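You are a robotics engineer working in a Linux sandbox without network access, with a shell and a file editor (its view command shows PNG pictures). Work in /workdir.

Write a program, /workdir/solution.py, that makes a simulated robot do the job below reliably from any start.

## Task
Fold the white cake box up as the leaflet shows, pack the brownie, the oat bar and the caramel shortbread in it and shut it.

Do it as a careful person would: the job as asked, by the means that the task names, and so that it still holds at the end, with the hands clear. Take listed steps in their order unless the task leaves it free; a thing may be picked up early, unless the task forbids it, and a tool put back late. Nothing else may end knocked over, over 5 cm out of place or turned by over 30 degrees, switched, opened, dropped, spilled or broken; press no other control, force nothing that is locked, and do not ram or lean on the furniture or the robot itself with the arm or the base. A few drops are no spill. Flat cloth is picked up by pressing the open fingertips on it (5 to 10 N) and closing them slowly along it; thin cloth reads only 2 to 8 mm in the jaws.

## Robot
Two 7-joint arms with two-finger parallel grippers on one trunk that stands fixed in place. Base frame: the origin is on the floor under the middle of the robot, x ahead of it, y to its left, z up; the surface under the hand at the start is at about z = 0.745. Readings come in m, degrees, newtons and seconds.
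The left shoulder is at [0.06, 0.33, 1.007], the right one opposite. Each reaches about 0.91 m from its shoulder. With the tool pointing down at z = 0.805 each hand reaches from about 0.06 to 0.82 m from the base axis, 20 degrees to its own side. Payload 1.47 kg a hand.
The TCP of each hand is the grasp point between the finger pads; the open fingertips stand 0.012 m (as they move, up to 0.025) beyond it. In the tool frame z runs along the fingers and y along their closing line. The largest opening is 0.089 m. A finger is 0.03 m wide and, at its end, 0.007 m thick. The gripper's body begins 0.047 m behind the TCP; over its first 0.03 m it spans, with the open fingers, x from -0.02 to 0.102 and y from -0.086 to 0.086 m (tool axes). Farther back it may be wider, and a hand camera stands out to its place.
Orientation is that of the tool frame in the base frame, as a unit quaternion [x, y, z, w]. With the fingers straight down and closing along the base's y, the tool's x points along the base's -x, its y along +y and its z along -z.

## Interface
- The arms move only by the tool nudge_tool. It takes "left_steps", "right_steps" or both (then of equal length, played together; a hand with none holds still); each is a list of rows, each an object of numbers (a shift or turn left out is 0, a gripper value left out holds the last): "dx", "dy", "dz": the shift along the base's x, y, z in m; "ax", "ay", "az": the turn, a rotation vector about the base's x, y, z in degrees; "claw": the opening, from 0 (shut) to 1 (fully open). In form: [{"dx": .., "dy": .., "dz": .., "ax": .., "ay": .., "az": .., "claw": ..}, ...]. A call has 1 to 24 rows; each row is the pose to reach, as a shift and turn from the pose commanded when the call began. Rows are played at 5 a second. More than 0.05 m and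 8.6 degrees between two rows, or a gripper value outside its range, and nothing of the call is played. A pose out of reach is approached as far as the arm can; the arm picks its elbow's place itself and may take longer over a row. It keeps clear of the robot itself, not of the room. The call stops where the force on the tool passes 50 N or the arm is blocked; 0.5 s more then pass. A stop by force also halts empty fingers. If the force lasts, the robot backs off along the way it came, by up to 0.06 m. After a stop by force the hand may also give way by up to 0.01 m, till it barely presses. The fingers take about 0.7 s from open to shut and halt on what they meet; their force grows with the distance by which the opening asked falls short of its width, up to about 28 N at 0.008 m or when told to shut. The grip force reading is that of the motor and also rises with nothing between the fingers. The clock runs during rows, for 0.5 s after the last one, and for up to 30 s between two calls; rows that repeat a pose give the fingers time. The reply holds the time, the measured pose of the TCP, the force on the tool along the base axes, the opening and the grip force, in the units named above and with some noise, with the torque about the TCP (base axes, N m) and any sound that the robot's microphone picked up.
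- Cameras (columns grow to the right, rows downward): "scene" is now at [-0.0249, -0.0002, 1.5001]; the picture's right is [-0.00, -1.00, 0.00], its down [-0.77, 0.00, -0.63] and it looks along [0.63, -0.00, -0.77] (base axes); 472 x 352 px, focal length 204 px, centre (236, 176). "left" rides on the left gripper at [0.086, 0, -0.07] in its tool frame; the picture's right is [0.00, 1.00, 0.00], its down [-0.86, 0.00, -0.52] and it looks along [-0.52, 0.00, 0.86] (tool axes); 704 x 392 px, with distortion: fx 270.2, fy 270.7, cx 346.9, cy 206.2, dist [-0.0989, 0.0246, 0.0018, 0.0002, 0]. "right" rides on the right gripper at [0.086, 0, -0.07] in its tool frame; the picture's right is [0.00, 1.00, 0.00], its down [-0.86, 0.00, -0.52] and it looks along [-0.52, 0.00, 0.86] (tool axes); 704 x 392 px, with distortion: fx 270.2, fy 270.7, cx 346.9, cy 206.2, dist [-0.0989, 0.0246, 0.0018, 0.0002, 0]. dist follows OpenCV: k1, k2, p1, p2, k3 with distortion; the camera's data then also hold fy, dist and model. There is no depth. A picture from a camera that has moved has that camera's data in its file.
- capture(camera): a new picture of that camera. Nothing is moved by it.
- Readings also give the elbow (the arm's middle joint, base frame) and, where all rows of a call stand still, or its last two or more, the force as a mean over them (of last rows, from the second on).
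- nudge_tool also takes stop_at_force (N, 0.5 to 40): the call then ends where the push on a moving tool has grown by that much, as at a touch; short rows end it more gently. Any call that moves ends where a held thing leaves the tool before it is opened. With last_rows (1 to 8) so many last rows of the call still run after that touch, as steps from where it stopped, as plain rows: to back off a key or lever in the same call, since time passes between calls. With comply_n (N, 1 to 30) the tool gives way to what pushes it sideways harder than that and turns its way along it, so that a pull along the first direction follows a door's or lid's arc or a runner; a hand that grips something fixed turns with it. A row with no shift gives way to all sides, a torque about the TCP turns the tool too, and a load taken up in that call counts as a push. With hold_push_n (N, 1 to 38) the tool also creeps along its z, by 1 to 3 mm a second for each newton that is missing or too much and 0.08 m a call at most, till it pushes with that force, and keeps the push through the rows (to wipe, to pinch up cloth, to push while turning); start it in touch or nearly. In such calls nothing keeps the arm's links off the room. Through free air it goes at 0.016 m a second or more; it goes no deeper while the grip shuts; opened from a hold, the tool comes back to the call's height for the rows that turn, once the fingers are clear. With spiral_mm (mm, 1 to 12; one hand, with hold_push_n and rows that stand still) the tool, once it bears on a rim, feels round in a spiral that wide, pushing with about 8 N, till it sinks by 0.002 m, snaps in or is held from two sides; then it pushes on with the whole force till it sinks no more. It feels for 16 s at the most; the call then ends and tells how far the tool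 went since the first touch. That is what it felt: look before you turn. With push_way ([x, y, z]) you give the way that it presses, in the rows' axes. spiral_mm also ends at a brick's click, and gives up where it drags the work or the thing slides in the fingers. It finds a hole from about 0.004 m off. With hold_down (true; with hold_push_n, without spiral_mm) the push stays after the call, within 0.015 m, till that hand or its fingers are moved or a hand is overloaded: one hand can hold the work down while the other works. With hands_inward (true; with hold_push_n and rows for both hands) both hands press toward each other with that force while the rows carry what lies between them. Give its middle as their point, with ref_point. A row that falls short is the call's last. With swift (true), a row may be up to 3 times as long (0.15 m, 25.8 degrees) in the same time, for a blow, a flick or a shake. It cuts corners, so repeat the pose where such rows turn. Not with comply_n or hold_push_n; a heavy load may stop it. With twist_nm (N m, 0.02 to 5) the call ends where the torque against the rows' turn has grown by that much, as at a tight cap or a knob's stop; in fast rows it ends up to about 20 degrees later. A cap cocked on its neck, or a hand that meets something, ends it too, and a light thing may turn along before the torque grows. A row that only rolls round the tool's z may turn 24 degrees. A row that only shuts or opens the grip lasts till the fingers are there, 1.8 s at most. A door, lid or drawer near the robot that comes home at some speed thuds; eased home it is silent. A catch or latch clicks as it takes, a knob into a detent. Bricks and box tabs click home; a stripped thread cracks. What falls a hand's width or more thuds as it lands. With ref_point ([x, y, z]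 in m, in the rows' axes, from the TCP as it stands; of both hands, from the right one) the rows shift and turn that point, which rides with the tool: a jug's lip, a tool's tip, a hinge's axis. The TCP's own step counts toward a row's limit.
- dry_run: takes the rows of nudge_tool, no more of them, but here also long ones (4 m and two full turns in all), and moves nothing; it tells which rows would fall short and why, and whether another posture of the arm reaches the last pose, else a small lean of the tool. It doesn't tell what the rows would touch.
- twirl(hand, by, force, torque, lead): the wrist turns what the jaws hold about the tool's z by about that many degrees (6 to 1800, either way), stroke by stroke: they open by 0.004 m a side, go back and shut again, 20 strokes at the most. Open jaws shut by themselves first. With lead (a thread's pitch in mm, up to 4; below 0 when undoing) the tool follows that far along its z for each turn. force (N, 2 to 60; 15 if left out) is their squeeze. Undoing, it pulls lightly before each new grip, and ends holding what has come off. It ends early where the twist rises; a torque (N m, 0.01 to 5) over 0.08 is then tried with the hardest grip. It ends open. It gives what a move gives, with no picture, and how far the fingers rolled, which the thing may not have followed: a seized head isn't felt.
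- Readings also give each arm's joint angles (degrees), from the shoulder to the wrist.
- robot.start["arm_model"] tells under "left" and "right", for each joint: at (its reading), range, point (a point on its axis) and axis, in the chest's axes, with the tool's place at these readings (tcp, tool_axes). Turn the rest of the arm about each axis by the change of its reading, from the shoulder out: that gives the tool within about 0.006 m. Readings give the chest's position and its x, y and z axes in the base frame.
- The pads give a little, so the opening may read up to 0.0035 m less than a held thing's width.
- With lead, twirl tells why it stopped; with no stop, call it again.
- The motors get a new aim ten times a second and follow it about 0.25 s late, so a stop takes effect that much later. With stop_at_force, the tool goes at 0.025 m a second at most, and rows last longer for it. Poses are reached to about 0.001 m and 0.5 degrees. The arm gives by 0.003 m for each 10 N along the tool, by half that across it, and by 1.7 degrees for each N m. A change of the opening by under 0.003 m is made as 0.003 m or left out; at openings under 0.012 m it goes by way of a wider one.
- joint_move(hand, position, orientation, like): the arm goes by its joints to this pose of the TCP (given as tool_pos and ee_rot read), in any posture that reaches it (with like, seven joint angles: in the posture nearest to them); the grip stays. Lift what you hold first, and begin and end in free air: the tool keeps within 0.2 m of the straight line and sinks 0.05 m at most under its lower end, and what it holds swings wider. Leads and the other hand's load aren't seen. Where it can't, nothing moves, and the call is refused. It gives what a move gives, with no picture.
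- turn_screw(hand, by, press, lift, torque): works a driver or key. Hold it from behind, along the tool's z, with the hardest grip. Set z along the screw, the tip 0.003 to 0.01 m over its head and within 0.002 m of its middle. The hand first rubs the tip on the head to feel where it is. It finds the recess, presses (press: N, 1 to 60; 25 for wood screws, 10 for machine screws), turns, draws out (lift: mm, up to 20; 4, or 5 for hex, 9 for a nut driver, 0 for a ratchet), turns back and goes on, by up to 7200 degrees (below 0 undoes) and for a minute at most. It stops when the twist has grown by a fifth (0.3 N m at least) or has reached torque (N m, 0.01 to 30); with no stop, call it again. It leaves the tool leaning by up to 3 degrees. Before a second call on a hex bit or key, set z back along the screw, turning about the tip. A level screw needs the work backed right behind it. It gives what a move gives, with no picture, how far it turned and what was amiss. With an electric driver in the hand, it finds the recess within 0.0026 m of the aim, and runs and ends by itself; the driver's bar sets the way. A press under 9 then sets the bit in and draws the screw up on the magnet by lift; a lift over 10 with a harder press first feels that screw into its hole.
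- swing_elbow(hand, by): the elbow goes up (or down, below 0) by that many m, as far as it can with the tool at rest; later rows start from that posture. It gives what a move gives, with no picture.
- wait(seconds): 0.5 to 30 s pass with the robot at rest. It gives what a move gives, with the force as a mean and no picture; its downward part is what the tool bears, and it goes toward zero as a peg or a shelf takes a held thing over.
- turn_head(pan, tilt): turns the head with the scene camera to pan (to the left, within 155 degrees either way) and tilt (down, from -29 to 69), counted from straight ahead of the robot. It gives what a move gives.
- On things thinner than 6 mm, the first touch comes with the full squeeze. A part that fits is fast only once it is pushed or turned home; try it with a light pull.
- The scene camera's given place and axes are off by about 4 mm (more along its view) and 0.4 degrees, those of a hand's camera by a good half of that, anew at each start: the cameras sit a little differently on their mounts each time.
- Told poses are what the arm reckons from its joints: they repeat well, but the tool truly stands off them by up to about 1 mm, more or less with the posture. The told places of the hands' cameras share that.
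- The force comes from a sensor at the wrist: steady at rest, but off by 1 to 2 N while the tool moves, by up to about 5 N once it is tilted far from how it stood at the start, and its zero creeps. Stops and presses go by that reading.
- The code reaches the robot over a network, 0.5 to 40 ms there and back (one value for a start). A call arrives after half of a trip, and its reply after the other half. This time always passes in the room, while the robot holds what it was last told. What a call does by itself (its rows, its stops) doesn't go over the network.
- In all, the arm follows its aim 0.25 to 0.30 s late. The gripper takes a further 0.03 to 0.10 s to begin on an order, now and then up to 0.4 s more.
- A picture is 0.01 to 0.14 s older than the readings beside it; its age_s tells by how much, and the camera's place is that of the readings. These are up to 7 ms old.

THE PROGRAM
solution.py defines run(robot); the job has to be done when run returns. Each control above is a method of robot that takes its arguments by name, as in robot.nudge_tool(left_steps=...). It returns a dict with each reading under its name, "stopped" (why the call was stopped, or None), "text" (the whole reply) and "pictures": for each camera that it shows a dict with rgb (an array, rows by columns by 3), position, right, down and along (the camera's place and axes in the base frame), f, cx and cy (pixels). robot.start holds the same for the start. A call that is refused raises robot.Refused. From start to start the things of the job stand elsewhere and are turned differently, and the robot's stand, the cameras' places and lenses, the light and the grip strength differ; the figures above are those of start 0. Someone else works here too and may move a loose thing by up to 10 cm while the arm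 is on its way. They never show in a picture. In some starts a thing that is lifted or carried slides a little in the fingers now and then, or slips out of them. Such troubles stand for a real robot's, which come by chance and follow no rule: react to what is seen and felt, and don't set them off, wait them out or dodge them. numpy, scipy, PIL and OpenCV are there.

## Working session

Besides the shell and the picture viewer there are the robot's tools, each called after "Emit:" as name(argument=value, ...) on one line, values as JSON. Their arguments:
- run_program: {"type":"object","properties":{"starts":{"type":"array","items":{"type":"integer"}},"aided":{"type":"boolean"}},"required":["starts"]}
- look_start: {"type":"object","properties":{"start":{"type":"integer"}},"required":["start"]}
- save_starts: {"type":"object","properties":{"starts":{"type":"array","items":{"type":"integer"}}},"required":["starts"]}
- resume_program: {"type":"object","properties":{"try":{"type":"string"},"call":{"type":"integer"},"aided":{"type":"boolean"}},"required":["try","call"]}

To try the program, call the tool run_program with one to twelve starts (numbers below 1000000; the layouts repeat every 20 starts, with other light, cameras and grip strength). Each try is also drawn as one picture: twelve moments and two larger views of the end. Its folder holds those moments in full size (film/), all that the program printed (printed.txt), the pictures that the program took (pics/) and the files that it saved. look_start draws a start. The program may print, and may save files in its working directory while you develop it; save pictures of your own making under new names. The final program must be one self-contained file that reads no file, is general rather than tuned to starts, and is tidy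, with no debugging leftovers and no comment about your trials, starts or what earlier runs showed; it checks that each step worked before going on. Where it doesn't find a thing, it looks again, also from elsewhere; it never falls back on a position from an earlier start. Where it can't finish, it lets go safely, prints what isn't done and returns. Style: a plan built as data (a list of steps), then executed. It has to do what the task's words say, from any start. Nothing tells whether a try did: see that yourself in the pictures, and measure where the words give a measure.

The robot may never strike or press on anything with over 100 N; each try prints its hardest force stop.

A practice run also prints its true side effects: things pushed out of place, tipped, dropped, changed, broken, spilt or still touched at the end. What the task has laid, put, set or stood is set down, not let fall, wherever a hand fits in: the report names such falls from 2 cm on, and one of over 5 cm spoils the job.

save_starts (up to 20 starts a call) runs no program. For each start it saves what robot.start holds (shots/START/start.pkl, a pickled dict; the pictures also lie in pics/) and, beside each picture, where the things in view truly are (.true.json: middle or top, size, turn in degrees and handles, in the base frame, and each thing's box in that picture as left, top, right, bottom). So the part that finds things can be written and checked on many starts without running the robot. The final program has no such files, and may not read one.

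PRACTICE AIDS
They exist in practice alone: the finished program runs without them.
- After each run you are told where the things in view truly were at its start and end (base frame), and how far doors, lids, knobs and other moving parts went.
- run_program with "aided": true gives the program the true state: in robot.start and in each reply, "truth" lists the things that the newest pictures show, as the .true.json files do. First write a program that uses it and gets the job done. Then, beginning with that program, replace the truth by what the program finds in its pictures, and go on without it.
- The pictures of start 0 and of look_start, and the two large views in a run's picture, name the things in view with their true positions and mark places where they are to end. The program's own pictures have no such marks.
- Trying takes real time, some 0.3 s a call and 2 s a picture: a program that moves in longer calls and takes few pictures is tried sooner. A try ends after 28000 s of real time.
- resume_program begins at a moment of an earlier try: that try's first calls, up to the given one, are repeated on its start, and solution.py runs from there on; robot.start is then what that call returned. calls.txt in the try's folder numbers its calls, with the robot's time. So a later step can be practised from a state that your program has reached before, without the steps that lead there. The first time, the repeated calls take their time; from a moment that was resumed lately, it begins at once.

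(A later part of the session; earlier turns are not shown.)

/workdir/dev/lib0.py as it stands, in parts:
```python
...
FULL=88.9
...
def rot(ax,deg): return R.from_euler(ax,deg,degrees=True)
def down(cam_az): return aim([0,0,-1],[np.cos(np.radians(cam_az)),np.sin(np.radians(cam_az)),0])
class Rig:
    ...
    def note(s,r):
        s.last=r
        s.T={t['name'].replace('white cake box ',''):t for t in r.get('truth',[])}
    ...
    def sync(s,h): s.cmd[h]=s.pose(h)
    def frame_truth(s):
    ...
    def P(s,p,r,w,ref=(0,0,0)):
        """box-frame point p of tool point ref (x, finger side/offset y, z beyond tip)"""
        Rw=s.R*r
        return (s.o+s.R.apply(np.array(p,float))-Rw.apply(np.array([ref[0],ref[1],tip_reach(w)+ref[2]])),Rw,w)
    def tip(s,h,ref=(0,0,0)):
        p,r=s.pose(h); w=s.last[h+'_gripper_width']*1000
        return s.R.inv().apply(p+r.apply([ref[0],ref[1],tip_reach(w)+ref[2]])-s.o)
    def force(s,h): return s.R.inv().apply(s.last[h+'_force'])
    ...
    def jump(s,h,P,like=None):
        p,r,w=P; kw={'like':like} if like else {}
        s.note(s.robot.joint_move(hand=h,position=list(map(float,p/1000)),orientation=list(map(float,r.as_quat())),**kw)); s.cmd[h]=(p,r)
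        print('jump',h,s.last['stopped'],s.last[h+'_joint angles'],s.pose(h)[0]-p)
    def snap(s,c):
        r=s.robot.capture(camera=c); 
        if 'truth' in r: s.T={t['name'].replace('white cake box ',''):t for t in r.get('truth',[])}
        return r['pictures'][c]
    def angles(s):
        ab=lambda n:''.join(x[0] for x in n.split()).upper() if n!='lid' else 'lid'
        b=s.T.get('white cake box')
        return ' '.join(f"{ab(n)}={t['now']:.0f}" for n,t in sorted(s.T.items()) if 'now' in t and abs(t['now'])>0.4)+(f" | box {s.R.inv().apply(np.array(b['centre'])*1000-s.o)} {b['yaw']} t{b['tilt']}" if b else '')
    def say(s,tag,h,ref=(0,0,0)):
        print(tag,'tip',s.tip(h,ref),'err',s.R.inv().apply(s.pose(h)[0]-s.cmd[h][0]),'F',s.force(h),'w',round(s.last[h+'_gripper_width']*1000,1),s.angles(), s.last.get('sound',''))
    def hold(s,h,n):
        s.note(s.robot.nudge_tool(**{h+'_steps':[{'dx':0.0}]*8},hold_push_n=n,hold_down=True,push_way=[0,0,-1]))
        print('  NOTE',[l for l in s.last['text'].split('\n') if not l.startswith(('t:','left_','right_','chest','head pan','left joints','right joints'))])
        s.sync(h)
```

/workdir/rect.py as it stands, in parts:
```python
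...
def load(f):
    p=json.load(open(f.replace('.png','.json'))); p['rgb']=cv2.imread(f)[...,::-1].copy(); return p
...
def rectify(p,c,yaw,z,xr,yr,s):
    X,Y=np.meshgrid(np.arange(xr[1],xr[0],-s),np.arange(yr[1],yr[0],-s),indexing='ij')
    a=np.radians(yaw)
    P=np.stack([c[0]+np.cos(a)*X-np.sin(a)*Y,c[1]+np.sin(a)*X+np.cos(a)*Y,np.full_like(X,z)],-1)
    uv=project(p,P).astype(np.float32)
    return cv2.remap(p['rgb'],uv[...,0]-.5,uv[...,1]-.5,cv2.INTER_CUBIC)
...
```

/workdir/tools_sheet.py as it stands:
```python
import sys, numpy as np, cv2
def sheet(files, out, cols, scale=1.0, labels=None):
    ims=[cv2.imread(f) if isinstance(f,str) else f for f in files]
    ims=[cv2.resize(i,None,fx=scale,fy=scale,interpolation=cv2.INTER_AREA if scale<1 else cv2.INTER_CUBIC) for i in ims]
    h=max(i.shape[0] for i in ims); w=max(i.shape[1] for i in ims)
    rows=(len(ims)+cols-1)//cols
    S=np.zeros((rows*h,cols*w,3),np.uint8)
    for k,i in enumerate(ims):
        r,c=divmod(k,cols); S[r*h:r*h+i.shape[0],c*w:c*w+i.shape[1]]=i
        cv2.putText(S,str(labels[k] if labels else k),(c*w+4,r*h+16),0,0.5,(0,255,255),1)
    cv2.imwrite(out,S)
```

Emit:
run_program(starts=[2], aided=true)

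```text
start 2: the program ran to its end; ended at 101 s after 48 calls; force stops 0; side effects: cake box back is still touched; picture: runs/006_start2/film.png
truly, at the start (base frame, m): white cake box middle [0.518, 0.152, 0.746], turned -1.0 degrees; brownie middle [0.614, -0.191, 0.765], turned 131.0 degrees; white cake box inside top [0.518, 0.153, 0.748], turned -1.0 degrees; oat bar middle [0.542, -0.245, 0.764], turned 124.0 degrees; caramel shortbread middle [0.469, -0.298, 0.764], turned 129.0 degrees; white cake box left side middle [0.406, 0.154, 0.746], turned to 0.0 degrees (shut 90.0, open 0.0); white cake box left front ear middle [0.403, 0.036, 0.746], turned to -0.0 degrees (shut 90.0, open 0.0); white cake box front wall middle [0.515, 0.034, 0.746], turned to -0.0 degrees (shut 90.0, open 0.0); white cake box wall top middle [0.515, 0.005, 0.746], turned to -0.0 degrees (shut 90.0, open 0.0); white cake box inner wall middle [0.514, -0.023, 0.746], turned to 0.0 degrees (shut 90.0, open 0.0); white cake box left back ear middle [0.408, 0.271, 0.746], turned to 0.0 degrees (shut 90.0, open 0.0); white cake box back wall middle [0.52, 0.269, 0.746], turned to -0.0 degrees (shut 90.0, open 0.0); white cake box right side middle [0.63, 0.149, 0.746], turned to 0.0 degrees (shut 90.0, open 0.0); serving slate middle [0.542, -0.245, 0.749], turned 127.0 degrees; white cake box right front ear middle [0.627, 0.032, 0.746], turned to -0.0 degrees (shut 90.0, open 0.0); white cake box right back ear middle [0.632, 0.266, 0.746], turned to 0.0 degrees (shut 90.0, open 0.0)
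truly, at the end (base frame, m): white cake box middle [0.521, 0.152, 0.746], turned -1.0 degrees; brownie middle [0.614, -0.191, 0.765], turned 131.0 degrees; white cake box inside top [0.521, 0.153, 0.748], turned -1.0 degrees; oat bar middle [0.542, -0.245, 0.764], turned 124.0 degrees; caramel shortbread middle [0.469, -0.298, 0.764], turned 129.0 degrees; white cake box back wall middle [0.523, 0.269, 0.746], turned to 0.1 degrees (shut 90.0, open 0.0); white cake box right back ear middle [0.635, 0.267, 0.747], turned to 0.3 degrees (shut 90.0, open 0.0); white cake box left back ear middle [0.411, 0.27, 0.747], turned to 0.3 degrees (shut 90.0, open 0.0); white cake box right side middle [0.633, 0.15, 0.747], turned to 0.1 degrees (shut 90.0, open 0.0); white cake box lid middle [0.525, 0.381, 0.747], turned to -0.1 degrees (shut 90.0, open 0.0); white cake box left side middle [0.408, 0.154, 0.747], turned to 0.9 degrees (shut 90.0, open 0.0); white cake box right lid wing middle [0.627, 0.383, 0.747], turned to -0.0 degrees (shut 90.0, open 0.0); white cake box left lid wing middle [0.423, 0.386, 0.747], turned to 0.0 degrees (shut 90.0, open 0.0); white cake box right front ear middle [0.631, 0.032, 0.747], turned to -0.0 degrees (shut 90.0, open 0.0); white cake box front wall middle [0.519, 0.034, 0.747], turned to -0.0 degrees (shut 90.0, open 0.0); white cake box wall top middle [0.518, 0.006, 0.747], turned to -0.0 degrees (shut 90.0, open 0.0)
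truly, parts that move: white cake box left side turns from 90 (shut) to 0 (open) degrees: 0 at the start, 0 to 1 on the way, 0.9 at the end; white cake box left front ear turns from 90 (shut) to 0 (open) degrees: -0 at the start, -0 to -0 on the way, -0 at the end; white cake box front wall turns from 90 (shut) to 0 (open) degrees: -0 at the start, -0 to -0 on the way, -0 at the end; white cake box wall top turns from 90 (shut) to 0 (open) degrees: -0 at the start, -0 to -0 on the way, -0 at the end; white cake box inner wall turns from 90 (shut) to 0 (open) degrees: 0 at the start, 0 to 0 on the way, -0 at the end; white cake box left back ear turns from 90 (shut) to 0 (open) degrees: 0 at the start, 0 to 0.3 on the way, 0.3 at the end; white cake box back wall turns from 90 (shut) to 0 (open) degrees: -0 at the start, -0 to 0.1 on the way, 0.1 at the end; white cake box right side turns from 90 (shut) to 0 (open) degrees: 0 at the start, 0 to 0.1 on the way, 0.1 at the end
err [0.2 0.  0.3] F [-0.2  0.1  0. ] w 0.0 LS=1 | box [2.  0.4 1. ] -1.0 t0 
released tip [-131.8  -29.9   30.4] err [-0.4 -0.  -0. ] F [0. 0. 0.] w 0.0 LS=1 | box [2.  0.4 1. ] -1.0 t0 
later tip [-131.4  -30.    30.4] err [ 0.1 -0.1 -0. ] F [-0.1 -0.   0.1] w 0.0 LS=1 | box [2.  0.4 1. ] -1.0 t0 
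hold tip [ 3.1 79.8  7.2] err [2.  0.  0.1] F [-4.7 -0.3 20.5] w 51.9 LS=1 | box [2.  0.4 1. ] -1.0 t0 
  NOTE ['right hand out of reach, approached as far as the arm can: row 2 (row 2: the arm is stretched; short by 0.017 m and 0.0 degrees)']
table tip [110.9 -47.8  78.5] err [-33.2 -17.8  81.5] F [-0.1 -0.   0.1] w 0.0 LS=1 | box [2.  0.4 1. ] -1.0 t0 
  NOTE ['right hand out of reach, approached as far as the arm can: row 20 (row 20: the arm is stretched; short by 0.003 m and 0.0 degrees)']
  NOTE ['right hand out of reach, approached as far as the arm can: row 21 (row 21: the arm is stretched; short by 0.003 m and 0.0 degrees)']
edge tip [ 94.  -52.1 151.7] err [-39.3 -22.2  72.9] F [-0.1 -0.   0. ] w 0.0 LS=1 | box [2.  0.4 1. ] -1.0 t0 
hold tip [ 3.2 79.8  7.2] err [2.  0.  0.2] F [-3.3 -0.8 20. ] w 51.6 LS=1 | box [2.  0.4 1. ] -1.0 t0 
pre tip [ 54.1 -52.3 151.3] err [-39.3 -22.5  72.5] F [ 0.   0.  -0.1] w 0.0 LS=1 | box [2.  0.4 1. ] -1.0 t0 
arc 5 tip [ 53.7 -52.1 151.8] err [-39.6 -22.3  72.4] F [ 0.  -0.2  0. ] w 0.0 LS=1 | box [2.  0.4 1. ] -1.0 t0 
arc 10 tip [ 53.6 -52.  153.5] err [-39.6 -22.2  73.6] F [-0.1 -0.   0. ] w 0.0 LS=1 | box [2.  0.4 1. ] -1.0 t0 
arc 20 tip [ 53.6 -52.1 153.2] err [-39.3 -22.3  72.1] F [-0.2 -0.   0.2] w 0.0 LS=1 | box [2.  0.4 1. ] -1.0 t0 
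arc 30 tip [ 53.1 -52.8 154.9] err [-39.4 -22.9  72.8] F [0.  0.  0.2] w 0.0 LS=1 | box [2.  0.4 1. ] -1.0 t0 
arc 45 tip [ 51.7 -52.3 156.4] err [-39.8 -22.4  72.9] F [0. 0. 0.] w 0.0 LS=1 | box [2.  0.4 1. ] -1.0 t0 
arc 60 tip [ 66.3 -52.8 182. ] err [-39.3 -23.   73.2] F [ 0.  -0.1  0.3] w 0.0 LS=1 | box [2.  0.4 1. ] -1.0 t0 
arc 75 tip [ 56.5 -52.3 181.1] err [-39.8 -22.4  72.3] F [0.1 0.1 0.2] w 0.0 LS=1 | box [2.  0.4 1. ] -1.0 t0 
arc 90 tip [ 48.6 -52.8 181.1] err [-39.7 -22.9  72.3] F [ 0.  -0.1  0.1] w 0.0 LS=1 | box [2.  0.4 1. ] -1.0 t0 
released tip [ 90.7 -52.8 181.5] err [-41.1 -23.   72.7] F [-0.1 -0.1  0. ] w 0.0 LS=1 | box [3.  0.4 1. ] -1.0 t0 
later tip [ 90.5 -52.7 181.7] err [-41.3 -22.9  72.9] F [-0.4 -0.1  0.2] w 0.0 LS=1 | box [3.  0.4 1. ] -1.0 t0 
hold tip [ 3.3 79.8  7.2] err [2.1 0.  0.2] F [-3.5 -0.7 19.9] w 51.6 LS=1 | box [3.  0.4 1. ] -1.0 t0
```

```bash
cd /workdir; head -24 runs/006_start2/printed.txt | cut -c1-420
```

```text
frame [517.8 151.6 745. ] -1.13
jump right None [36.4, 12.8, -4.9, 102.7, 1.0, 64.5, 122.2] [ 0.1 -0.   0. ]
jump left None [7.6, -0.9, -4.2, 119.6, 0.0, 61.2, 92.3] [0.2 0.5 0.1]
frame [518.  151.6 745. ] -1.24
  NOTE []
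hold tip [ 1.  79.8  7.2] err [0. 0. 0.] F [-6.4  0.3 19.7] w 52.5  | box [0.  0.4 1. ] -1.0 t0 
table tip [-144.4  -30.2    0. ] err [-0.5 -0.2  0. ] F [-0.1 -0.1  0. ] w 0.0  | box [0.  0.4 1. ] -1.0 t0 
edge tip [-135.3  -30.2    0.5] err [-0.  -0.2  0.1] F [-0.9  0.3 -0.1] w 0.0  | box [2.  0.4 1. ] -1.0 t0 
hold tip [ 2.3 79.8  7.3] err [1.1 0.  0.2] F [-4.5  0.1 19.1] w 51.9  | box [2.  0.4 1. ] -1.0 t0 
pre tip [-135.2  -30.4    0.6] err [-0.7 -0.4  0.2] F [-1.6  0.4 -0.1] w 0.0  | box [2.  0.4 1. ] -1.0 t0 
arc 5 tip [-133.4  -30.6    5. ] err [ 0.9 -0.6  0.4] F [ 0.1 -0.1  0.2] w 0.0 LS=1 | box [2.  0.4 1. ] -1.0 t0 
arc 10 tip [-133.8  -29.7    8.8] err [-0.   0.2  0. ] F [-0.2 -0.1  0. ] w 0.0 LS=1 | box [2.  0.4 1. ] -1.0 t0 
arc 20 tip [-131.4  -29.7   17. ] err [0.2 0.2 0.2] F [-0.1 -0.1  0. ] w 0.0 LS=1 | box [2.  0.4 1. ] -1.0 t0 
arc 30 tip [-127.7  -30.    24.8] err [ 0.4 -0.   0.4] F [ 0.   0.  -0.1] w 0.0 LS=1 | box [2.  0.4 1. ] -1.0 t0 
arc 45 tip [-120.3  -30.1   29.9] err [ 0.1 -0.2 -0.5] F [-0.1 -0.1 -0.1] w 0.0 LS=1 | box [2.  0.4 1. ] -1.0 t0 
arc 60 tip [-104.5  -30.4   30.6] err [ 0.8 -0.5  0.2] F [-0.1 -0.  -0.1] w 0.0 LS=1 | box [2.  0.4 1. ] -1.0 t0 
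arc 75 tip [-95.1 -29.6  30.7] err [0.9 0.3 0.3] F [-0.1  0.1  0. ] w 0.0 LS=1 | box [2.  0.4 1. ] -1.0 t0 
arc 90 tip [-87.5 -30.3  30.1] err [ 0.5 -0.3 -0.3] F [-0.1  0.1  0.1] w 0.0 LS=1 | box [2.  0.4 1. ] -1.0 t0 
arc 105 tip [-79.7 -30.   30.4] err [ 0.2 -0.1 -0. ] F [-0.1 -0.1  0. ] w 0.0 LS=1 | box [2.  0.4 1. ] -1.0 t0 
arc 120 tip [-70.4 -29.9  30.7] err [0.2 0.  0.3] F [-0.2  0.1  0. ] w 0.0 LS=1 | box [2.  0.4 1. ] -1.0 t0 
released tip [-131.8  -29.9   30.4] err [-0.4 -0.  -0. ] F [0. 0. 0.] w 0.0 LS=1 | box [2.  0.4 1. ] -1.0 t0 
later tip [-131.4  -30.    30.4] err [ 0.1 -0.1 -0. ] F [-0.1 -0.   0.1] w 0.0 LS=1 | box [2.  0.4 1. ] -1.0 t0 
hold tip [ 3.1 79.8  7.2] err [2.  0.  0.1] F [-4.7 -0.3 20.5] w 51.9 LS=1 | box [2.  0.4 1. ] -1.0 t0 
  NOTE ['right hand out of reach, approached as far as the arm can: row 2 (row 2: the arm is stretched; short by 0.017 m and 0.0 degrees)']
```

```bash
cd /workdir; cat > top.py <<'E'
from rect import *
from tools_sheet import sheet
ims=[]
s=1/330
for i in range(20):
    p=load(f'shots/{i}/pics/000_scene.png')
    im=rectify(p,[0,0],0,0.746,(.15,1.0),(-.55,.65),s)[...,::-1].copy()
    im=cv2.convertScaleAbs(im,alpha=1.3)
    px=lambda x,y:(int((.65-y)/s),int((1-x)/s))
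    for y,c in((.33,(255,0,0)),(-.33,(0,0,255))): cv2.circle(im,px(.06,y),int(.70/s),c,1)
    for x in(.3,.4,.5,.6,.7):
        for y in np.arange(-.4,.61,.1): cv2.circle(im,px(x,y),1 if abs(y)>.01 else 2,(0,255,0),-1)
    ims.append(im)
sheet(ims,'view/a.png',4)
E
python3 top.py
```

```text
(no output)
```

View /workdir/view/a.png

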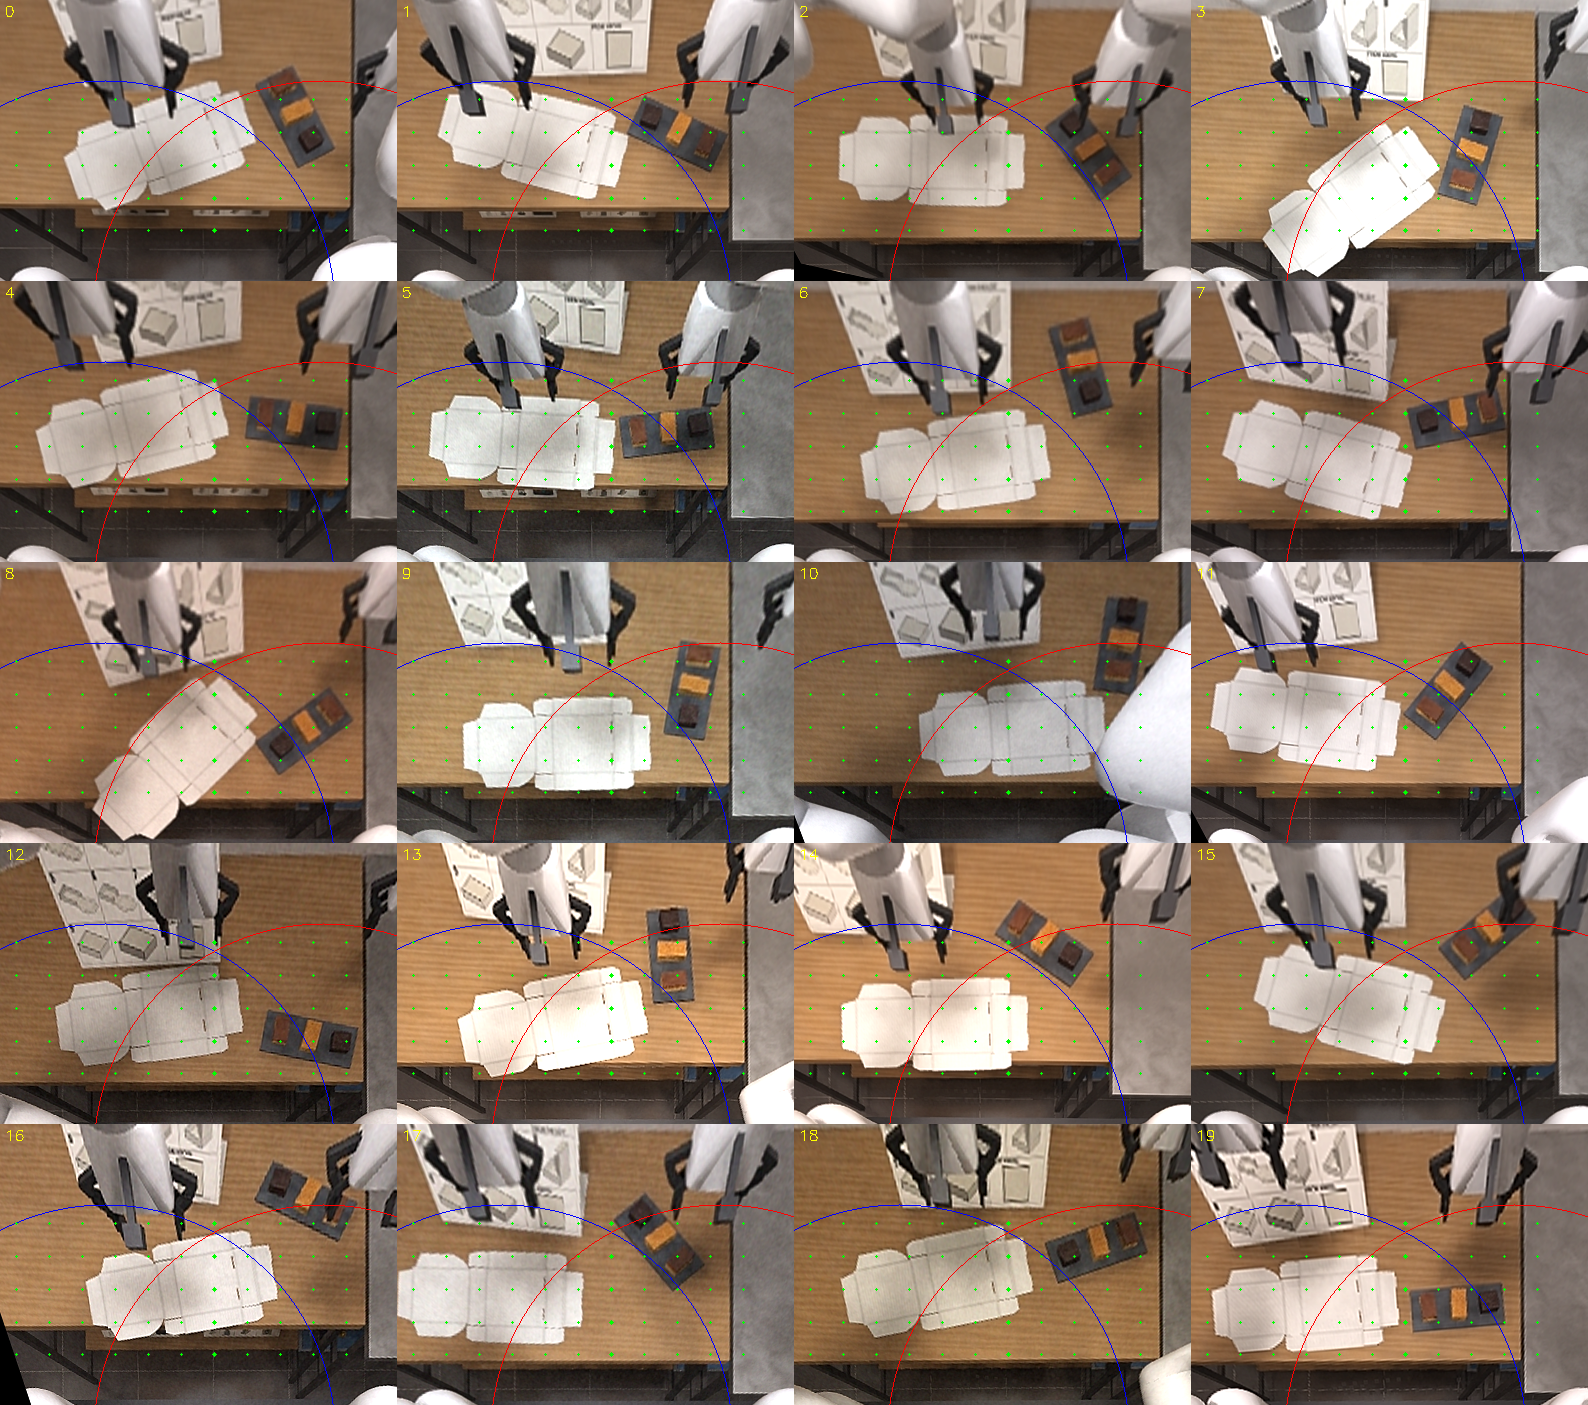

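```bash
cd /workdir; cat > dev/e2.py <<'E'
def lift(g,h,hinge,out,L0,r,w,ref,angles,pre=4,top=30):
    hinge=np.array([*hinge,0.]); out=np.array([*out,0.]); up=np.array([0,0,1.])
    at=lambda d,z:g.P(hinge+out*d+up*z,r,w,ref)
    go=lambda way,**k:g.go(**{h:way},**k)
    go([at(L0+6,70),at(L0+6,5)])
    go([at(L0+6,-3)],step=1.5,stop_at_force=1.5); g.say('table',h,ref)
    z=g.tip(h,ref)[2]+0.4
    L=L0-pre
    go([at(L0+6,z),at(L,z)],step=1.5); g.say('pre',h,ref)
    for a in angles:
        t=np.radians(a)
        go([at(L*np.cos(t),z+min(L*np.sin(t),top))] if a<=45 else [at(1.5+top/np.tan(t),z+top)],step=3)
        g.say(f'arc {a}',h,ref)
    go([at(45,z+top)],step=5); g.say('released',h,ref)
    g.note(g.robot.wait(seconds=5)); g.say('later',h,ref)
    go([at(45,80)])
def run(robot):
    g=Rig(robot); g.frame_truth()
    rL=down(90); rR=down(-90)
    g.jump('right',g.P([0,-200,200],rR,FULL),like=[30,20,0,90,0,70,130])
    g.jump('left',g.P([0,150,200],rL,FULL),like=[20,20,0,90,0,70,110])
    g.snap('right'); g.snap('left'); g.frame_truth()
    rH=rot('x',10)*rR
    g.go(right=[g.P([0,-70,15],rH,50)],left=[g.P([-100,80,100],rL,0)])
    g.go(right=[g.P([0,-70,5.5],rH,50)],step=2); g.hold('right',25); g.say('hold','right')
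    # outer face
    rW=rot('y',3)*rL
    side=np.sign(rW.inv().apply([1,0,0])[1]); ref=(0,side*7,0)
    lift(g,'left',(-86.5,40),(-1,0),51.5,rW,0,ref,(3,6,10,20,30,45,60,75,90,105,120),pre=6)
    g.snap('left'); g.say('hold','right')
    # side face
    rW=rot('y',-1.5)*down(0)
    g.go(left=[g.P([100,60,100],rW,0)])
    lift(g,'left',(86.5,40),(1,0),51.5,rW,0,(-15,0,0),(3,6,10,20,30,45,60,75,90),pre=6)
    g.snap('right'); g.snap('left'); g.say('hold','right')
E
cat dev/lib0.py dev/e2.py > solution.py
```

```text
(no output)
```

Emit:
run_program(starts=[2], aided=true)

```text
start 2: the program ran to its end; ended at 74 s after 43 calls; force stops 0; side effects: cake box is still touched; picture: runs/007_start2/film.png
truly, at the start (base frame, m): white cake box middle [0.518, 0.152, 0.746], turned -1.0 degrees; brownie middle [0.614, -0.191, 0.765], turned 131.0 degrees; white cake box inside top [0.518, 0.153, 0.748], turned -1.0 degrees; oat bar middle [0.542, -0.245, 0.764], turned 124.0 degrees; caramel shortbread middle [0.469, -0.298, 0.764], turned 129.0 degrees; white cake box left side middle [0.406, 0.154, 0.746], turned to 0.0 degrees (shut 90.0, open 0.0); white cake box left front ear middle [0.403, 0.036, 0.746], turned to -0.0 degrees (shut 90.0, open 0.0); white cake box front wall middle [0.515, 0.034, 0.746], turned to -0.0 degrees (shut 90.0, open 0.0); white cake box wall top middle [0.515, 0.005, 0.746], turned to -0.0 degrees (shut 90.0, open 0.0); white cake box inner wall middle [0.514, -0.023, 0.746], turned to 0.0 degrees (shut 90.0, open 0.0); white cake box left back ear middle [0.408, 0.271, 0.746], turned to 0.0 degrees (shut 90.0, open 0.0); white cake box back wall middle [0.52, 0.269, 0.746], turned to -0.0 degrees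 (shut 90.0, open 0.0); white cake box right side middle [0.63, 0.149, 0.746], turned to 0.0 degrees (shut 90.0, open 0.0); serving slate middle [0.542, -0.245, 0.749], turned 127.0 degrees; white cake box right front ear middle [0.627, 0.032, 0.746], turned to -0.0 degrees (shut 90.0, open 0.0); white cake box right back ear middle [0.632, 0.266, 0.746], turned to 0.0 degrees (shut 90.0, open 0.0)
truly, at the end (base frame, m): white cake box middle [0.519, 0.156, 0.746], turned 0.0 degrees; brownie middle [0.614, -0.191, 0.765], turned 131.0 degrees; white cake box inside top [0.519, 0.157, 0.748], turned 0.0 degrees; oat bar middle [0.542, -0.245, 0.764], turned 124.0 degrees; caramel shortbread middle [0.469, -0.298, 0.764], turned 129.0 degrees; white cake box front wall middle [0.519, 0.038, 0.747], turned to 1.0 degrees (shut 90.0, open 0.0); white cake box wall top middle [0.519, 0.01, 0.747], turned to -0.0 degrees (shut 90.0, open 0.0); white cake box inner wall middle [0.519, -0.019, 0.748], turned to -0.0 degrees (shut 90.0, open 0.0); white cake box right side middle [0.631, 0.156, 0.746], turned to 0.0 degrees (shut 90.0, open 0.0); white cake box right front ear middle [0.631, 0.038, 0.747], turned to 0.4 degrees (shut 90.0, open 0.0); white cake box left front ear middle [0.407, 0.038, 0.747], turned to 1.2 degrees (shut 90.0, open 0.0); white cake box left side middle [0.406, 0.156, 0.747], turned to 0.1 degrees (shut 90.0, open 0.0); white cake box right back ear middle [0.631, 0.273, 0.747], turned to -0.0 degrees (shut 90.0, open 0.0); cake box leaflet middle [0.856, 0.161, 0.878], turned -94.0 degrees; white cake box back wall middle [0.519, 0.273, 0.747], turned to -0.0 degrees (shut 90.0, open 0.0); white cake box left back ear middle [0.407, 0.272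, 0.747], turned to 0.0 degrees (shut 90.0, open 0.0)
truly, parts that move: white cake box left side turns from 90 (shut) to 0 (open) degrees: 0 at the start, 0 to 0.1 on the way, 0.1 at the end; white cake box left front ear turns from 90 (shut) to 0 (open) degrees: -0 at the start, -0 to 1.2 on the way, 1.2 at the end; white cake box front wall turns from 90 (shut) to 0 (open) degrees: -0 at the start, -0 to 1 on the way, 1 at the end; white cake box wall top turns from 90 (shut) to 0 (open) degrees: -0 at the start, -0 to -0 on the way, -0 at the end; white cake box inner wall turns from 90 (shut) to 0 (open) degrees: 0 at the start, 0 to 0 on the way, -0 at the end; white cake box left back ear turns from 90 (shut) to 0 (open) degrees: 0 at the start, 0 to 0 on the way, 0 at the end; white cake box back wall turns from 90 (shut) to 0 (open) degrees: -0 at the start, -0.7 to -0 on the way, -0 at the end; white cake box right side turns from 90 (shut) to 0 (open) degrees: 0 at the start, 0 to 9.4 on the way, 0 at the end
.1 -0.2] F [-0.2  0.2  0.1] w 0.0  | box [1.  1.4 1. ] -1.0 t0 
arc 60 tip [-106.1   39.6   30.2] err [-0.7 -0.4 -0.1] F [ 0.   0.  -0.2] w 0.0  | box [1.  1.4 1. ] -1.0 t0 
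arc 75 tip [-96.5  40.3  29.8] err [-0.4  0.3 -0.5] F [-0.   0.1 -0.2] w 0.0  | box [1.  1.4 1. ] -1.0 t0 
arc 90 tip [-88.4  40.3  30.9] err [-0.4  0.3  0.6] F [ 0.  -0.1  0.1] w 0.0  | box [1.  1.4 1. ] -1.0 t0 
arc 105 tip [-80.7  40.2  29.8] err [-0.7  0.1 -0.5] F [0.2 0.  0.1] w 0.0  | box [1.  1.4 1. ] -1.0 t0 
arc 120 tip [-71.   40.2  30.6] err [-0.3  0.1  0.3] F [ 0.  -0.2  0. ] w 0.0  | box [1.  1.4 1. ] -1.0 t0 
released tip [-131.8   39.6   30.7] err [-0.4 -0.5  0.4] F [ 0.  -0.1 -0.1] w 0.0  | box [1.  1.4 1. ] -1.0 t0 
later tip [-131.7   39.7   30.6] err [-0.2 -0.3  0.3] F [ 0.1 -0.3  0.2] w 0.0  | box [2.  1.4 1. ] -1.0 t0 
hold tip [  2.6 -68.1   5.3] err [0.5 0.8 0. ] F [-5.9 -5.7 25.1] w 53.6  | box [2.  1.4 1. ] -1.0 t0 
table tip [143.6  39.4  -0.1] err [-0.4 -0.7  0. ] F [0.  0.  0.1] w 0.0  | box [2.  2.4 1. ] -1.0 t0 
pre tip [137.6  42.4   2.7] err [5.3 2.4 2.6] F [ 9.3  1.8 -0.9] w 0.0 RS=3 | box [0.9 3.4 2. ] 0.0 t0 
arc 3 tip [137.   42.8   4.1] err [4.7 2.7 1.6] F [ 8.6  2.2 -1.6] w 0.0 RS=4 | box [0.9 3.4 2. ] 0.0 t0 
arc 6 tip [136.8  42.8   6.9] err [4.7 2.7 2. ] F [ 9.   2.1 -1.7] w 0.0 RS=7 | box [0.9 3.4 2. ] 0.0 t0 
arc 10 tip [136.2  43.1   9.6] err [4.6 3.  1.6] F [ 8.6  2.2 -1.8] w 0.0 BW=-1 FW=0 RS=9 | box [-0.1  3.4  2. ] 0.0 t0 
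arc 20 tip [129.4  40.4  15.9] err [0.2 0.3 0. ] F [0.1 0.2 0.1] w 0.0 FW=1 LFE=1 | box [-0.1  3.4  1. ] 0.0 t0 
arc 30 tip [126.1  40.3  23. ] err [ 0.2  0.2 -0.1] F [0.1 0.  0.1] w 0.0 FW=1 LFE=1 | box [-0.1  3.4  1. ] 0.0 t0 
arc 45 tip [118.7  40.2  30.3] err [ 0.   0.1 -0. ] F [0.3 0.1 0. ] w 0.0 FW=1 LFE=1 | box [-0.1  3.4  1. ] 0.0 t0 
arc 60 tip [105.3  39.8  30.6] err [ 0.  -0.3  0.3] F [0.2 0.  0. ] w 0.0 FW=1 LFE=1 | box [-0.1  4.4  1. ] 0.0 t0 
arc 75 tip [96.1 40.2 30.2] err [ 0.1  0.1 -0.1] F [ 0.3 -0.2  0.3] w 0.0 FW=1 LFE=1 | box [-0.1  4.4  1. ] 0.0 t0 
arc 90 tip [88.2 40.1 31. ] err [0.2 0.  0.7] F [ 0.4 -0.1  0.2] w 0.0 FW=1 LFE=1 | box [-0.1  4.4  1. ] 0.0 t0 
released tip [131.3  39.8  29.9] err [-0.2 -0.2 -0.4] F [0.3 0.  0.1] w 0.0 FW=1 LFE=1 | box [-0.1  4.4  1. ] 0.0 t0 
later tip [131.2  39.8  30.2] err [-0.3 -0.2 -0.1] F [ 0.2 -0.2  0.1] w 0.0 FW=1 LFE=1 | box [0.9 4.4 1. ] 0.0 t0 
hold tip [  2.6 -65.8   5.4] err [0.4 3.  0.2] F [-4.9 -3.2 24. ] w 53.1 FW=1 LFE=1 | box [0.9 4.4 1. ] 0.0 t0
```

```bash
cd /workdir; head -20 runs/007_start2/printed.txt | cut -c1-420
```

```text
frame [517.8 151.6 745. ] -1.13
jump right None [36.4, 12.8, -5.0, 102.7, 1.1, 64.6, 122.1] [ 0.3 -0.1 -0.2]
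jump left None [7.6, -1.0, -4.1, 119.9, 0.1, 61.0, 92.3] [-0.4  0.1 -0.5]
frame [518.  151.6 745. ] -1.24
  NOTE []
hold tip [  2.  -68.9   5.2] err [0. 0. 0.] F [-6.3 -6.1 24.4] w 53.1  | box [1.  0.4 1. ] -1.0 t0 
table tip [-145.3   39.8   -0.1] err [-1.3 -0.2  0. ] F [ 0.1 -0.2  0.2] w 0.0  | box [1.  1.4 1. ] -1.0 t0 
pre tip [-132.6   39.9    2.3] err [-0.7 -0.2  2. ] F [-2.7  0.8  4.1] w 0.0  | box [1.  1.4 1. ] -1.0 t0 
arc 3 tip [-131.4   39.7    2.7] err [ 0.5 -0.4  0. ] F [-0.1  0.3  0.6] w 0.0  | box [1.  1.4 1. ] -1.0 t0 
arc 6 tip [-131.9   39.5    4.9] err [-0.1 -0.5 -0.2] F [-0.1 -0.2 -0.1] w 0.0  | box [1.  1.4 1. ] -1.0 t0 
arc 10 tip [-131.6   39.7    7.7] err [-0.3 -0.3 -0.5] F [-0.2 -0.1 -0.3] w 0.0  | box [1.  1.4 1. ] -1.0 t0 
arc 20 tip [-129.8   39.9   15.9] err [-0.5 -0.1  0. ] F [-0.3 -0.4  0.1] w 0.0  | box [1.  1.4 1. ] -1.0 t0 
arc 30 tip [-125.7   39.7   22.9] err [ 0.2 -0.4 -0.1] F [ 0.  -0.1 -0.3] w 0.0  | box [1.  1.4 1. ] -1.0 t0 
arc 45 tip [-118.9   40.1   30.1] err [-0.2  0.1 -0.2] F [-0.2  0.2  0.1] w 0.0  | box [1.  1.4 1. ] -1.0 t0 
arc 60 tip [-106.1   39.6   30.2] err [-0.7 -0.4 -0.1] F [ 0.   0.  -0.2] w 0.0  | box [1.  1.4 1. ] -1.0 t0 
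arc 75 tip [-96.5  40.3  29.8] err [-0.4  0.3 -0.5] F [-0.   0.1 -0.2] w 0.0  | box [1.  1.4 1. ] -1.0 t0 
arc 90 tip [-88.4  40.3  30.9] err [-0.4  0.3  0.6] F [ 0.  -0.1  0.1] w 0.0  | box [1.  1.4 1. ] -1.0 t0 
arc 105 tip [-80.7  40.2  29.8] err [-0.7  0.1 -0.5] F [0.2 0.  0.1] w 0.0  | box [1.  1.4 1. ] -1.0 t0 
arc 120 tip [-71.   40.2  30.6] err [-0.3  0.1  0.3] F [ 0.  -0.2  0. ] w 0.0  | box [1.  1.4 1. ] -1.0 t0 
released tip [-131.8   39.6   30.7] err [-0.4 -0.5  0.4] F [ 0.  -0.1 -0.1] w 0.0  | box [1.  1.4 1. ] -1.0 t0 
```

```bash
cd /workdir; cat >> dev/lib0.py <<'E'
    def hold2(s,h,n):
        s.note(s.robot.nudge_tool(**{h+'_steps':[{'dx':0.0}]*6},hold_push_n=n,hold_down=True,push_way=[0,0,-1]))
        for i in range(2):
            f=np.array(s.last[h+'_force']); d=f[:2]/2.5/1000
            if np.linalg.norm(f[:2])<1.5: break
            s.note(s.robot.nudge_tool(**{h+'_steps':[{'dx':float(d[0]),'dy':float(d[1])}]*4},hold_push_n=n,hold_down=True,push_way=[0,0,-1]))
            s.say(' hold',h)
        s.sync(h)
E
cat > dev/e2.py <<'E'
def lift(g,h,hinge,out,L0,r,w,ref,N=12,steps=14):
    hinge=np.array([*hinge,0.]); out=np.array([*out,0.]); up=np.array([0,0,1.])
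    at=lambda d,z:g.P(hinge+out*d+up*z,r,w,ref)
    go=lambda way,**k:g.go(**{h:way},**k)
    go([at(L0+6,70),at(L0+6,5)])
    go([at(L0+6,-3)],step=1.5,stop_at_force=1.5); g.say('table',h,ref)
    z0=g.tip(h,ref)[2]
    c=np.array([L0-2,z0]); go([at(L0+6,z0),at(*c)],step=2)
    def meas():
        t=g.tip(h,ref)-hinge; f=g.force(h); return np.array([t@out,t[2]]),np.array([f@out,f[2]])
    for i in range(4):
        m,f=meas(); print('load',m,f,g.angles())
        c+=[-(N-f[0])/2.2,(z0-m[1]-0.25*(N-f[0])*0)]+np.array([0,max(0,f[1]-1)/3.5]); go([at(*c)],step=2)
    for i in range(steps):
        m,f=meas(); a=np.arctan2(m[1]-z0,m[0]); rad=np.array([np.cos(a),np.sin(a)]); tan=np.array([-rad[1],rad[0]])
        print('arc',m,f,'N %.1f T %.1f'%(f@rad,-f@tan),g.angles())
        if f@rad<2: break
        c+=2.5*tan-rad*(N-f@rad)/3; go([at(*c)],step=1.5)
    go([at(L0+8,c[1])],step=5); g.say('released',h,ref)
    go([at(L0+8,80)])
def run(robot):
    g=Rig(robot); g.frame_truth()
    rL=down(90); rR=down(-90)
    g.jump('right',g.P([0,-200,200],rR,FULL),like=[30,20,0,90,0,70,130])
    g.jump('left',g.P([0,150,200],rL,FULL),like=[20,20,0,90,0,70,110])
    g.snap('right'); g.snap('left'); g.frame_truth()
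    rH=rot('x',15)*rR
    g.go(right=[g.P([0,-75,15],rH,50)],left=[g.P([-100,80,100],rL,FULL)])
    g.go(right=[g.P([0,-75,6.8],rH,50)],step=2); g.hold2('right',30); g.say('hold','right')
    # pad face
    rW=rot('y',-5)*rL
    side=np.sign(rW.inv().apply([-1,0,0])[1]); ref=(0,side*FULL/2,0)
    lift(g,'left',(-86.5,50),(-1,0),51.5,rW,FULL,ref,N=9)
    g.snap('left'); g.say('hold','right')
    # side face
    rW=rot('y',1.5)*down(0)
    g.go(left=[g.P([100,60,100],rW,0)])
    lift(g,'left',(86.5,40),(1,0),51.5,rW,0,(-15,0,0),N=12)
    g.snap('right'); g.snap('left'); g.say('hold','right')
E
cat dev/lib0.py dev/e2.py > solution.py
```

```text
(no output)
```

Emit:
run_program(starts=[2], aided=true)

```text
start 2: the program ran to its end; ended at 55 s after 40 calls; force stops 0; side effects: cake box is still touched; picture: runs/008_start2/film.png
truly, at the start (base frame, m): white cake box middle [0.518, 0.152, 0.746], turned -1.0 degrees; brownie middle [0.614, -0.191, 0.765], turned 131.0 degrees; white cake box inside top [0.518, 0.153, 0.748], turned -1.0 degrees; oat bar middle [0.542, -0.245, 0.764], turned 124.0 degrees; caramel shortbread middle [0.469, -0.298, 0.764], turned 129.0 degrees; white cake box left side middle [0.406, 0.154, 0.746], turned to 0.0 degrees (shut 90.0, open 0.0); white cake box left front ear middle [0.403, 0.036, 0.746], turned to -0.0 degrees (shut 90.0, open 0.0); white cake box front wall middle [0.515, 0.034, 0.746], turned to -0.0 degrees (shut 90.0, open 0.0); white cake box wall top middle [0.515, 0.005, 0.746], turned to -0.0 degrees (shut 90.0, open 0.0); white cake box inner wall middle [0.514, -0.023, 0.746], turned to 0.0 degrees (shut 90.0, open 0.0); white cake box left back ear middle [0.408, 0.271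, 0.746], turned to 0.0 degrees (shut 90.0, open 0.0); white cake box back wall middle [0.52, 0.269, 0.746], turned to -0.0 degrees (shut 90.0, open 0.0); white cake box right side middle [0.63, 0.149, 0.746], turned to 0.0 degrees (shut 90.0, open 0.0); serving slate middle [0.542, -0.245, 0.749], turned 127.0 degrees; white cake box right front ear middle [0.627, 0.032, 0.746], turned to -0.0 degrees (shut 90.0, open 0.0); white cake box right back ear middle [0.632, 0.266, 0.746], turned to 0.0 degrees (shut 90.0, open 0.0)
truly, at the end (base frame, m): white cake box middle [0.524, 0.153, 0.747], turned -2.0 degrees; brownie middle [0.614, -0.191, 0.765], turned 131.0 degrees; white cake box inside top [0.525, 0.154, 0.748], turned -2.0 degrees; oat bar middle [0.542, -0.245, 0.764], turned 124.0 degrees; caramel shortbread middle [0.469, -0.298, 0.764], turned 129.0 degrees; white cake box front wall middle [0.519, 0.036, 0.747], turned to 0.9 degrees (shut 90.0, open 0.0); white cake box wall top middle [0.518, 0.007, 0.747], turned to -0.0 degrees (shut 90.0, open 0.0); white cake box inner wall middle [0.517, -0.022, 0.748], turned to -0.0 degrees (shut 90.0, open 0.0); white cake box right side middle [0.637, 0.148, 0.747], turned to 0.0 degrees (shut 90.0, open 0.0); white cake box left front ear middle [0.408, 0.04, 0.747], turned to 1.3 degrees (shut 90.0, open 0.0); white cake box right front ear middle [0.631, 0.031, 0.747], turned to 1.3 degrees (shut 90.0, open 0.0); white cake box right back ear middle [0.641, 0.265, 0.747], turned to 0.0 degrees (shut 90.0, open 0.0); white cake box left side middle [0.412, 0.158, 0.747], turned to 0.0 degrees (shut 90.0, open 0.0); cake box leaflet middle [0.856, 0.161, 0.878], turned -94.0 degrees; white cake box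 back wall middle [0.529, 0.27, 0.747], turned to -0.2 degrees (shut 90.0, open 0.0); white cake box right lid wing middle [0.636, 0.381, 0.747], turned to 0.0 degrees (shut 90.0, open 0.0)
truly, parts that move: white cake box left side turns from 90 (shut) to 0 (open) degrees: 0 at the start, 0 to 12 on the way, 0 at the end; white cake box left front ear turns from 90 (shut) to 0 (open) degrees: -0 at the start, -0 to 1.8 on the way, 1.3 at the end; white cake box front wall turns from 90 (shut) to 0 (open) degrees: -0 at the start, -0 to 2.8 on the way, 0.9 at the end; white cake box wall top turns from 90 (shut) to 0 (open) degrees: -0 at the start, -0 to -0 on the way, -0 at the end; white cake box inner wall turns from 90 (shut) to 0 (open) degrees: 0 at the start, 0 to 0 on the way, -0 at the end; white cake box left back ear turns from 90 (shut) to 0 (open) degrees: 0 at the start, 0 to 0 on the way, -0 at the end; white cake box back wall turns from 90 (shut) to 0 (open) degrees: -0 at the start, -1.9 to -0 on the way, -0.2 at the end; white cake box right side turns from 90 (shut) to 0 (open) degrees: 0 at the start, 0 to 0 on the way, 0 at the end
7   6.3] err [ 1.4  1.3 -1.1] F [-5.  -3.5 29.1] w 53.9  | box [2.  1.4 2. ] -1.0 t0 
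 hold tip [  1.  -73.7   6.1] err [ 0.5  1.2 -1.3] F [-4.2 -1.3 30.7] w 53.9  | box [2.  1.4 2. ] -1.0 t0 
hold tip [  1.  -73.7   6.1] err [0. 0. 0.] F [-4.2 -1.3 30.7] w 53.9  | box [2.  1.4 2. ] -1.0 t0 
table tip [-143.9   51.1    0.5] err [0.1 1.  0. ] F [-0.2 -0.   0.2] w 88.7  | box [2.  1.4 2. ] -1.0 t0 
load [49.4  0.5] [-0.7  1.7]  | box [2.  1.4 2. ] -1.0 t0
load [48.7  0.6] [5.1 3.4]  | box [2.  1.4 2. ] -1.0 t0
load [48.7  0.6] [6.6 2.8]  | box [2.  1.4 2. ] -1.0 t0
load [48.3  0.6] [7.4 3.3]  | box [2.  1.4 2. ] -1.0 t0
arc [47.5  0.4] [7.5 1.6] N 7.5 T -1.6  | box [3.  1.4 2. ] -2.0 t0
arc [47.1  1.4] [ 6.4 -0.4] N 6.4 T 0.5 LS=1 | box [3.  1.4 2. ] -2.0 t0
arc [46.5  4.3] [ 7.1 -0.8] N 7.0 T 1.4 BW=-0 LS=4 | box [3.  1.4 2. ] -2.0 t0
arc [46.  6.] [ 7.4 -1.1] N 7.2 T 2.0 BW=-1 FW=0 LS=5 | box [4.  1.5 2. ] -2.0 t0
arc [44.9  8.1] [ 8.3 -1.7] N 7.9 T 3.1 BW=-1 FW=1 LS=7 RFE=1 | box [4.  1.5 3. ] -2.0 t1
arc [44.1 10.6] [ 7.8 -1.7] N 7.3 T 3.4 BW=-2 FW=1 LFE=1 LS=9 lid=-0 RFE=1 | box [5.  1.5 3. ] -2.0 t1
arc [43.3 12.3] [ 8.3 -1.7] N 7.6 T 3.8 BW=-2 FW=2 LFE=1 LS=10 lid=-1 RFE=2 | box [6.  1.5 4. ] -2.0 t2
arc [42.6 14.4] [ 8.6 -1.3] N 7.7 T 3.9 BW=-2 FW=2 LFE=1 LS=11 lid=-1 RFE=2 | box [6.  1.5 5. ] -2.0 t2
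arc [41.5 16.8] [ 8.7 -2.3] N 7.3 T 5.3 BW=-2 FW=3 LFE=2 LS=12 lid=-1 RFE=2 | box [7.  1.5 5. ] -3.0 t3
arc [32.7 22.3] [-0.2 -0.1] N -0.2 T -0.0 FW=1 LFE=1 RFE=1 | box [7.  1.5 2. ] -3.0 t0
released tip [-145.7   50.1   22.8] err [ 0.3  0.1 -0.5] F [ 0.3 -0.1  0.1] w 88.7 FW=1 LFE=1 RFE=1 | box [7.  1.5 2. ] -3.0 t0 
hold tip [  3.5 -73.7   6.2] err [2.3 0.  0.1] F [-0.4  0.1 28.5] w 53.9 FW=1 LFE=1 RFE=1 | box [7.  1.5 2. ] -3.0 t0 
table tip [143.7  40.    3.1] err [-0.3 -0.1  0. ] F [0.2 0.  0.2] w 0.0 FW=1 LFE=1 RFE=1 | box [7.  1.5 2. ] -3.0 t0 
load [49.4  3.2] [0.8 1.2] FW=1 LFE=1 RFE=1 | box [7.  1.5 1. ] -3.0 t0
load [44.5  3.3] [0.9 1.8] FW=1 LFE=1 RFE=1 | box [6.  1.5 1. ] -2.0 t0
load [39.3  3.4] [1.1 1.7] FW=1 LFE=1 RFE=1 | box [6.  1.5 1. ] -2.0 t0
load [34.8  3.3] [1.1 1.8] FW=1 LFE=1 RFE=1 | box [6.  1.5 1. ] -2.0 t0
arc [29.5  3.5] [1.2 2.2] N 1.2 T -2.2 FW=1 LFE=1 RFE=1 | box [6.  1.5 1. ] -2.0 t0
released tip [146.1  40.3   2.7] err [ 0.1  0.3 -0.5] F [0.  0.  0.2] w 0.0 FW=1 LFE=1 RFE=1 | box [6.  1.5 2. ] -2.0 t0 
hold tip [  3.3 -73.7   6.1] err [2.2 0.  0. ] F [-0.5 -0.2 28.6] w 53.9 FW=1 LFE=1 RFE=1 | box [6.  1.5 2. ] -2.0 t0
```

```bash
cd /workdir; head -c -2400 runs/008_start2/printed.txt | cut -c1-420
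```

```text
frame [517.8 151.6 745. ] -1.13
jump right None [36.9, 12.9, -5.6, 102.5, 1.4, 64.9, 121.7] [ 0.1 -0.4  0.3]
jump left None [7.7, -0.9, -4.1, 119.7, -0.1, 61.1, 92.6] [ 0.   0.  -0.2]
frame [518.  151.6 745. ] -1.24
 hold tip [  1.6 -73.7   6.3] err [ 1.4  1.3 -1.1] F [-5.  -3.5 29.1] w 53.9  | box [2.  1.4 2. ] -1.0 t0 
 hold tip [  1
```

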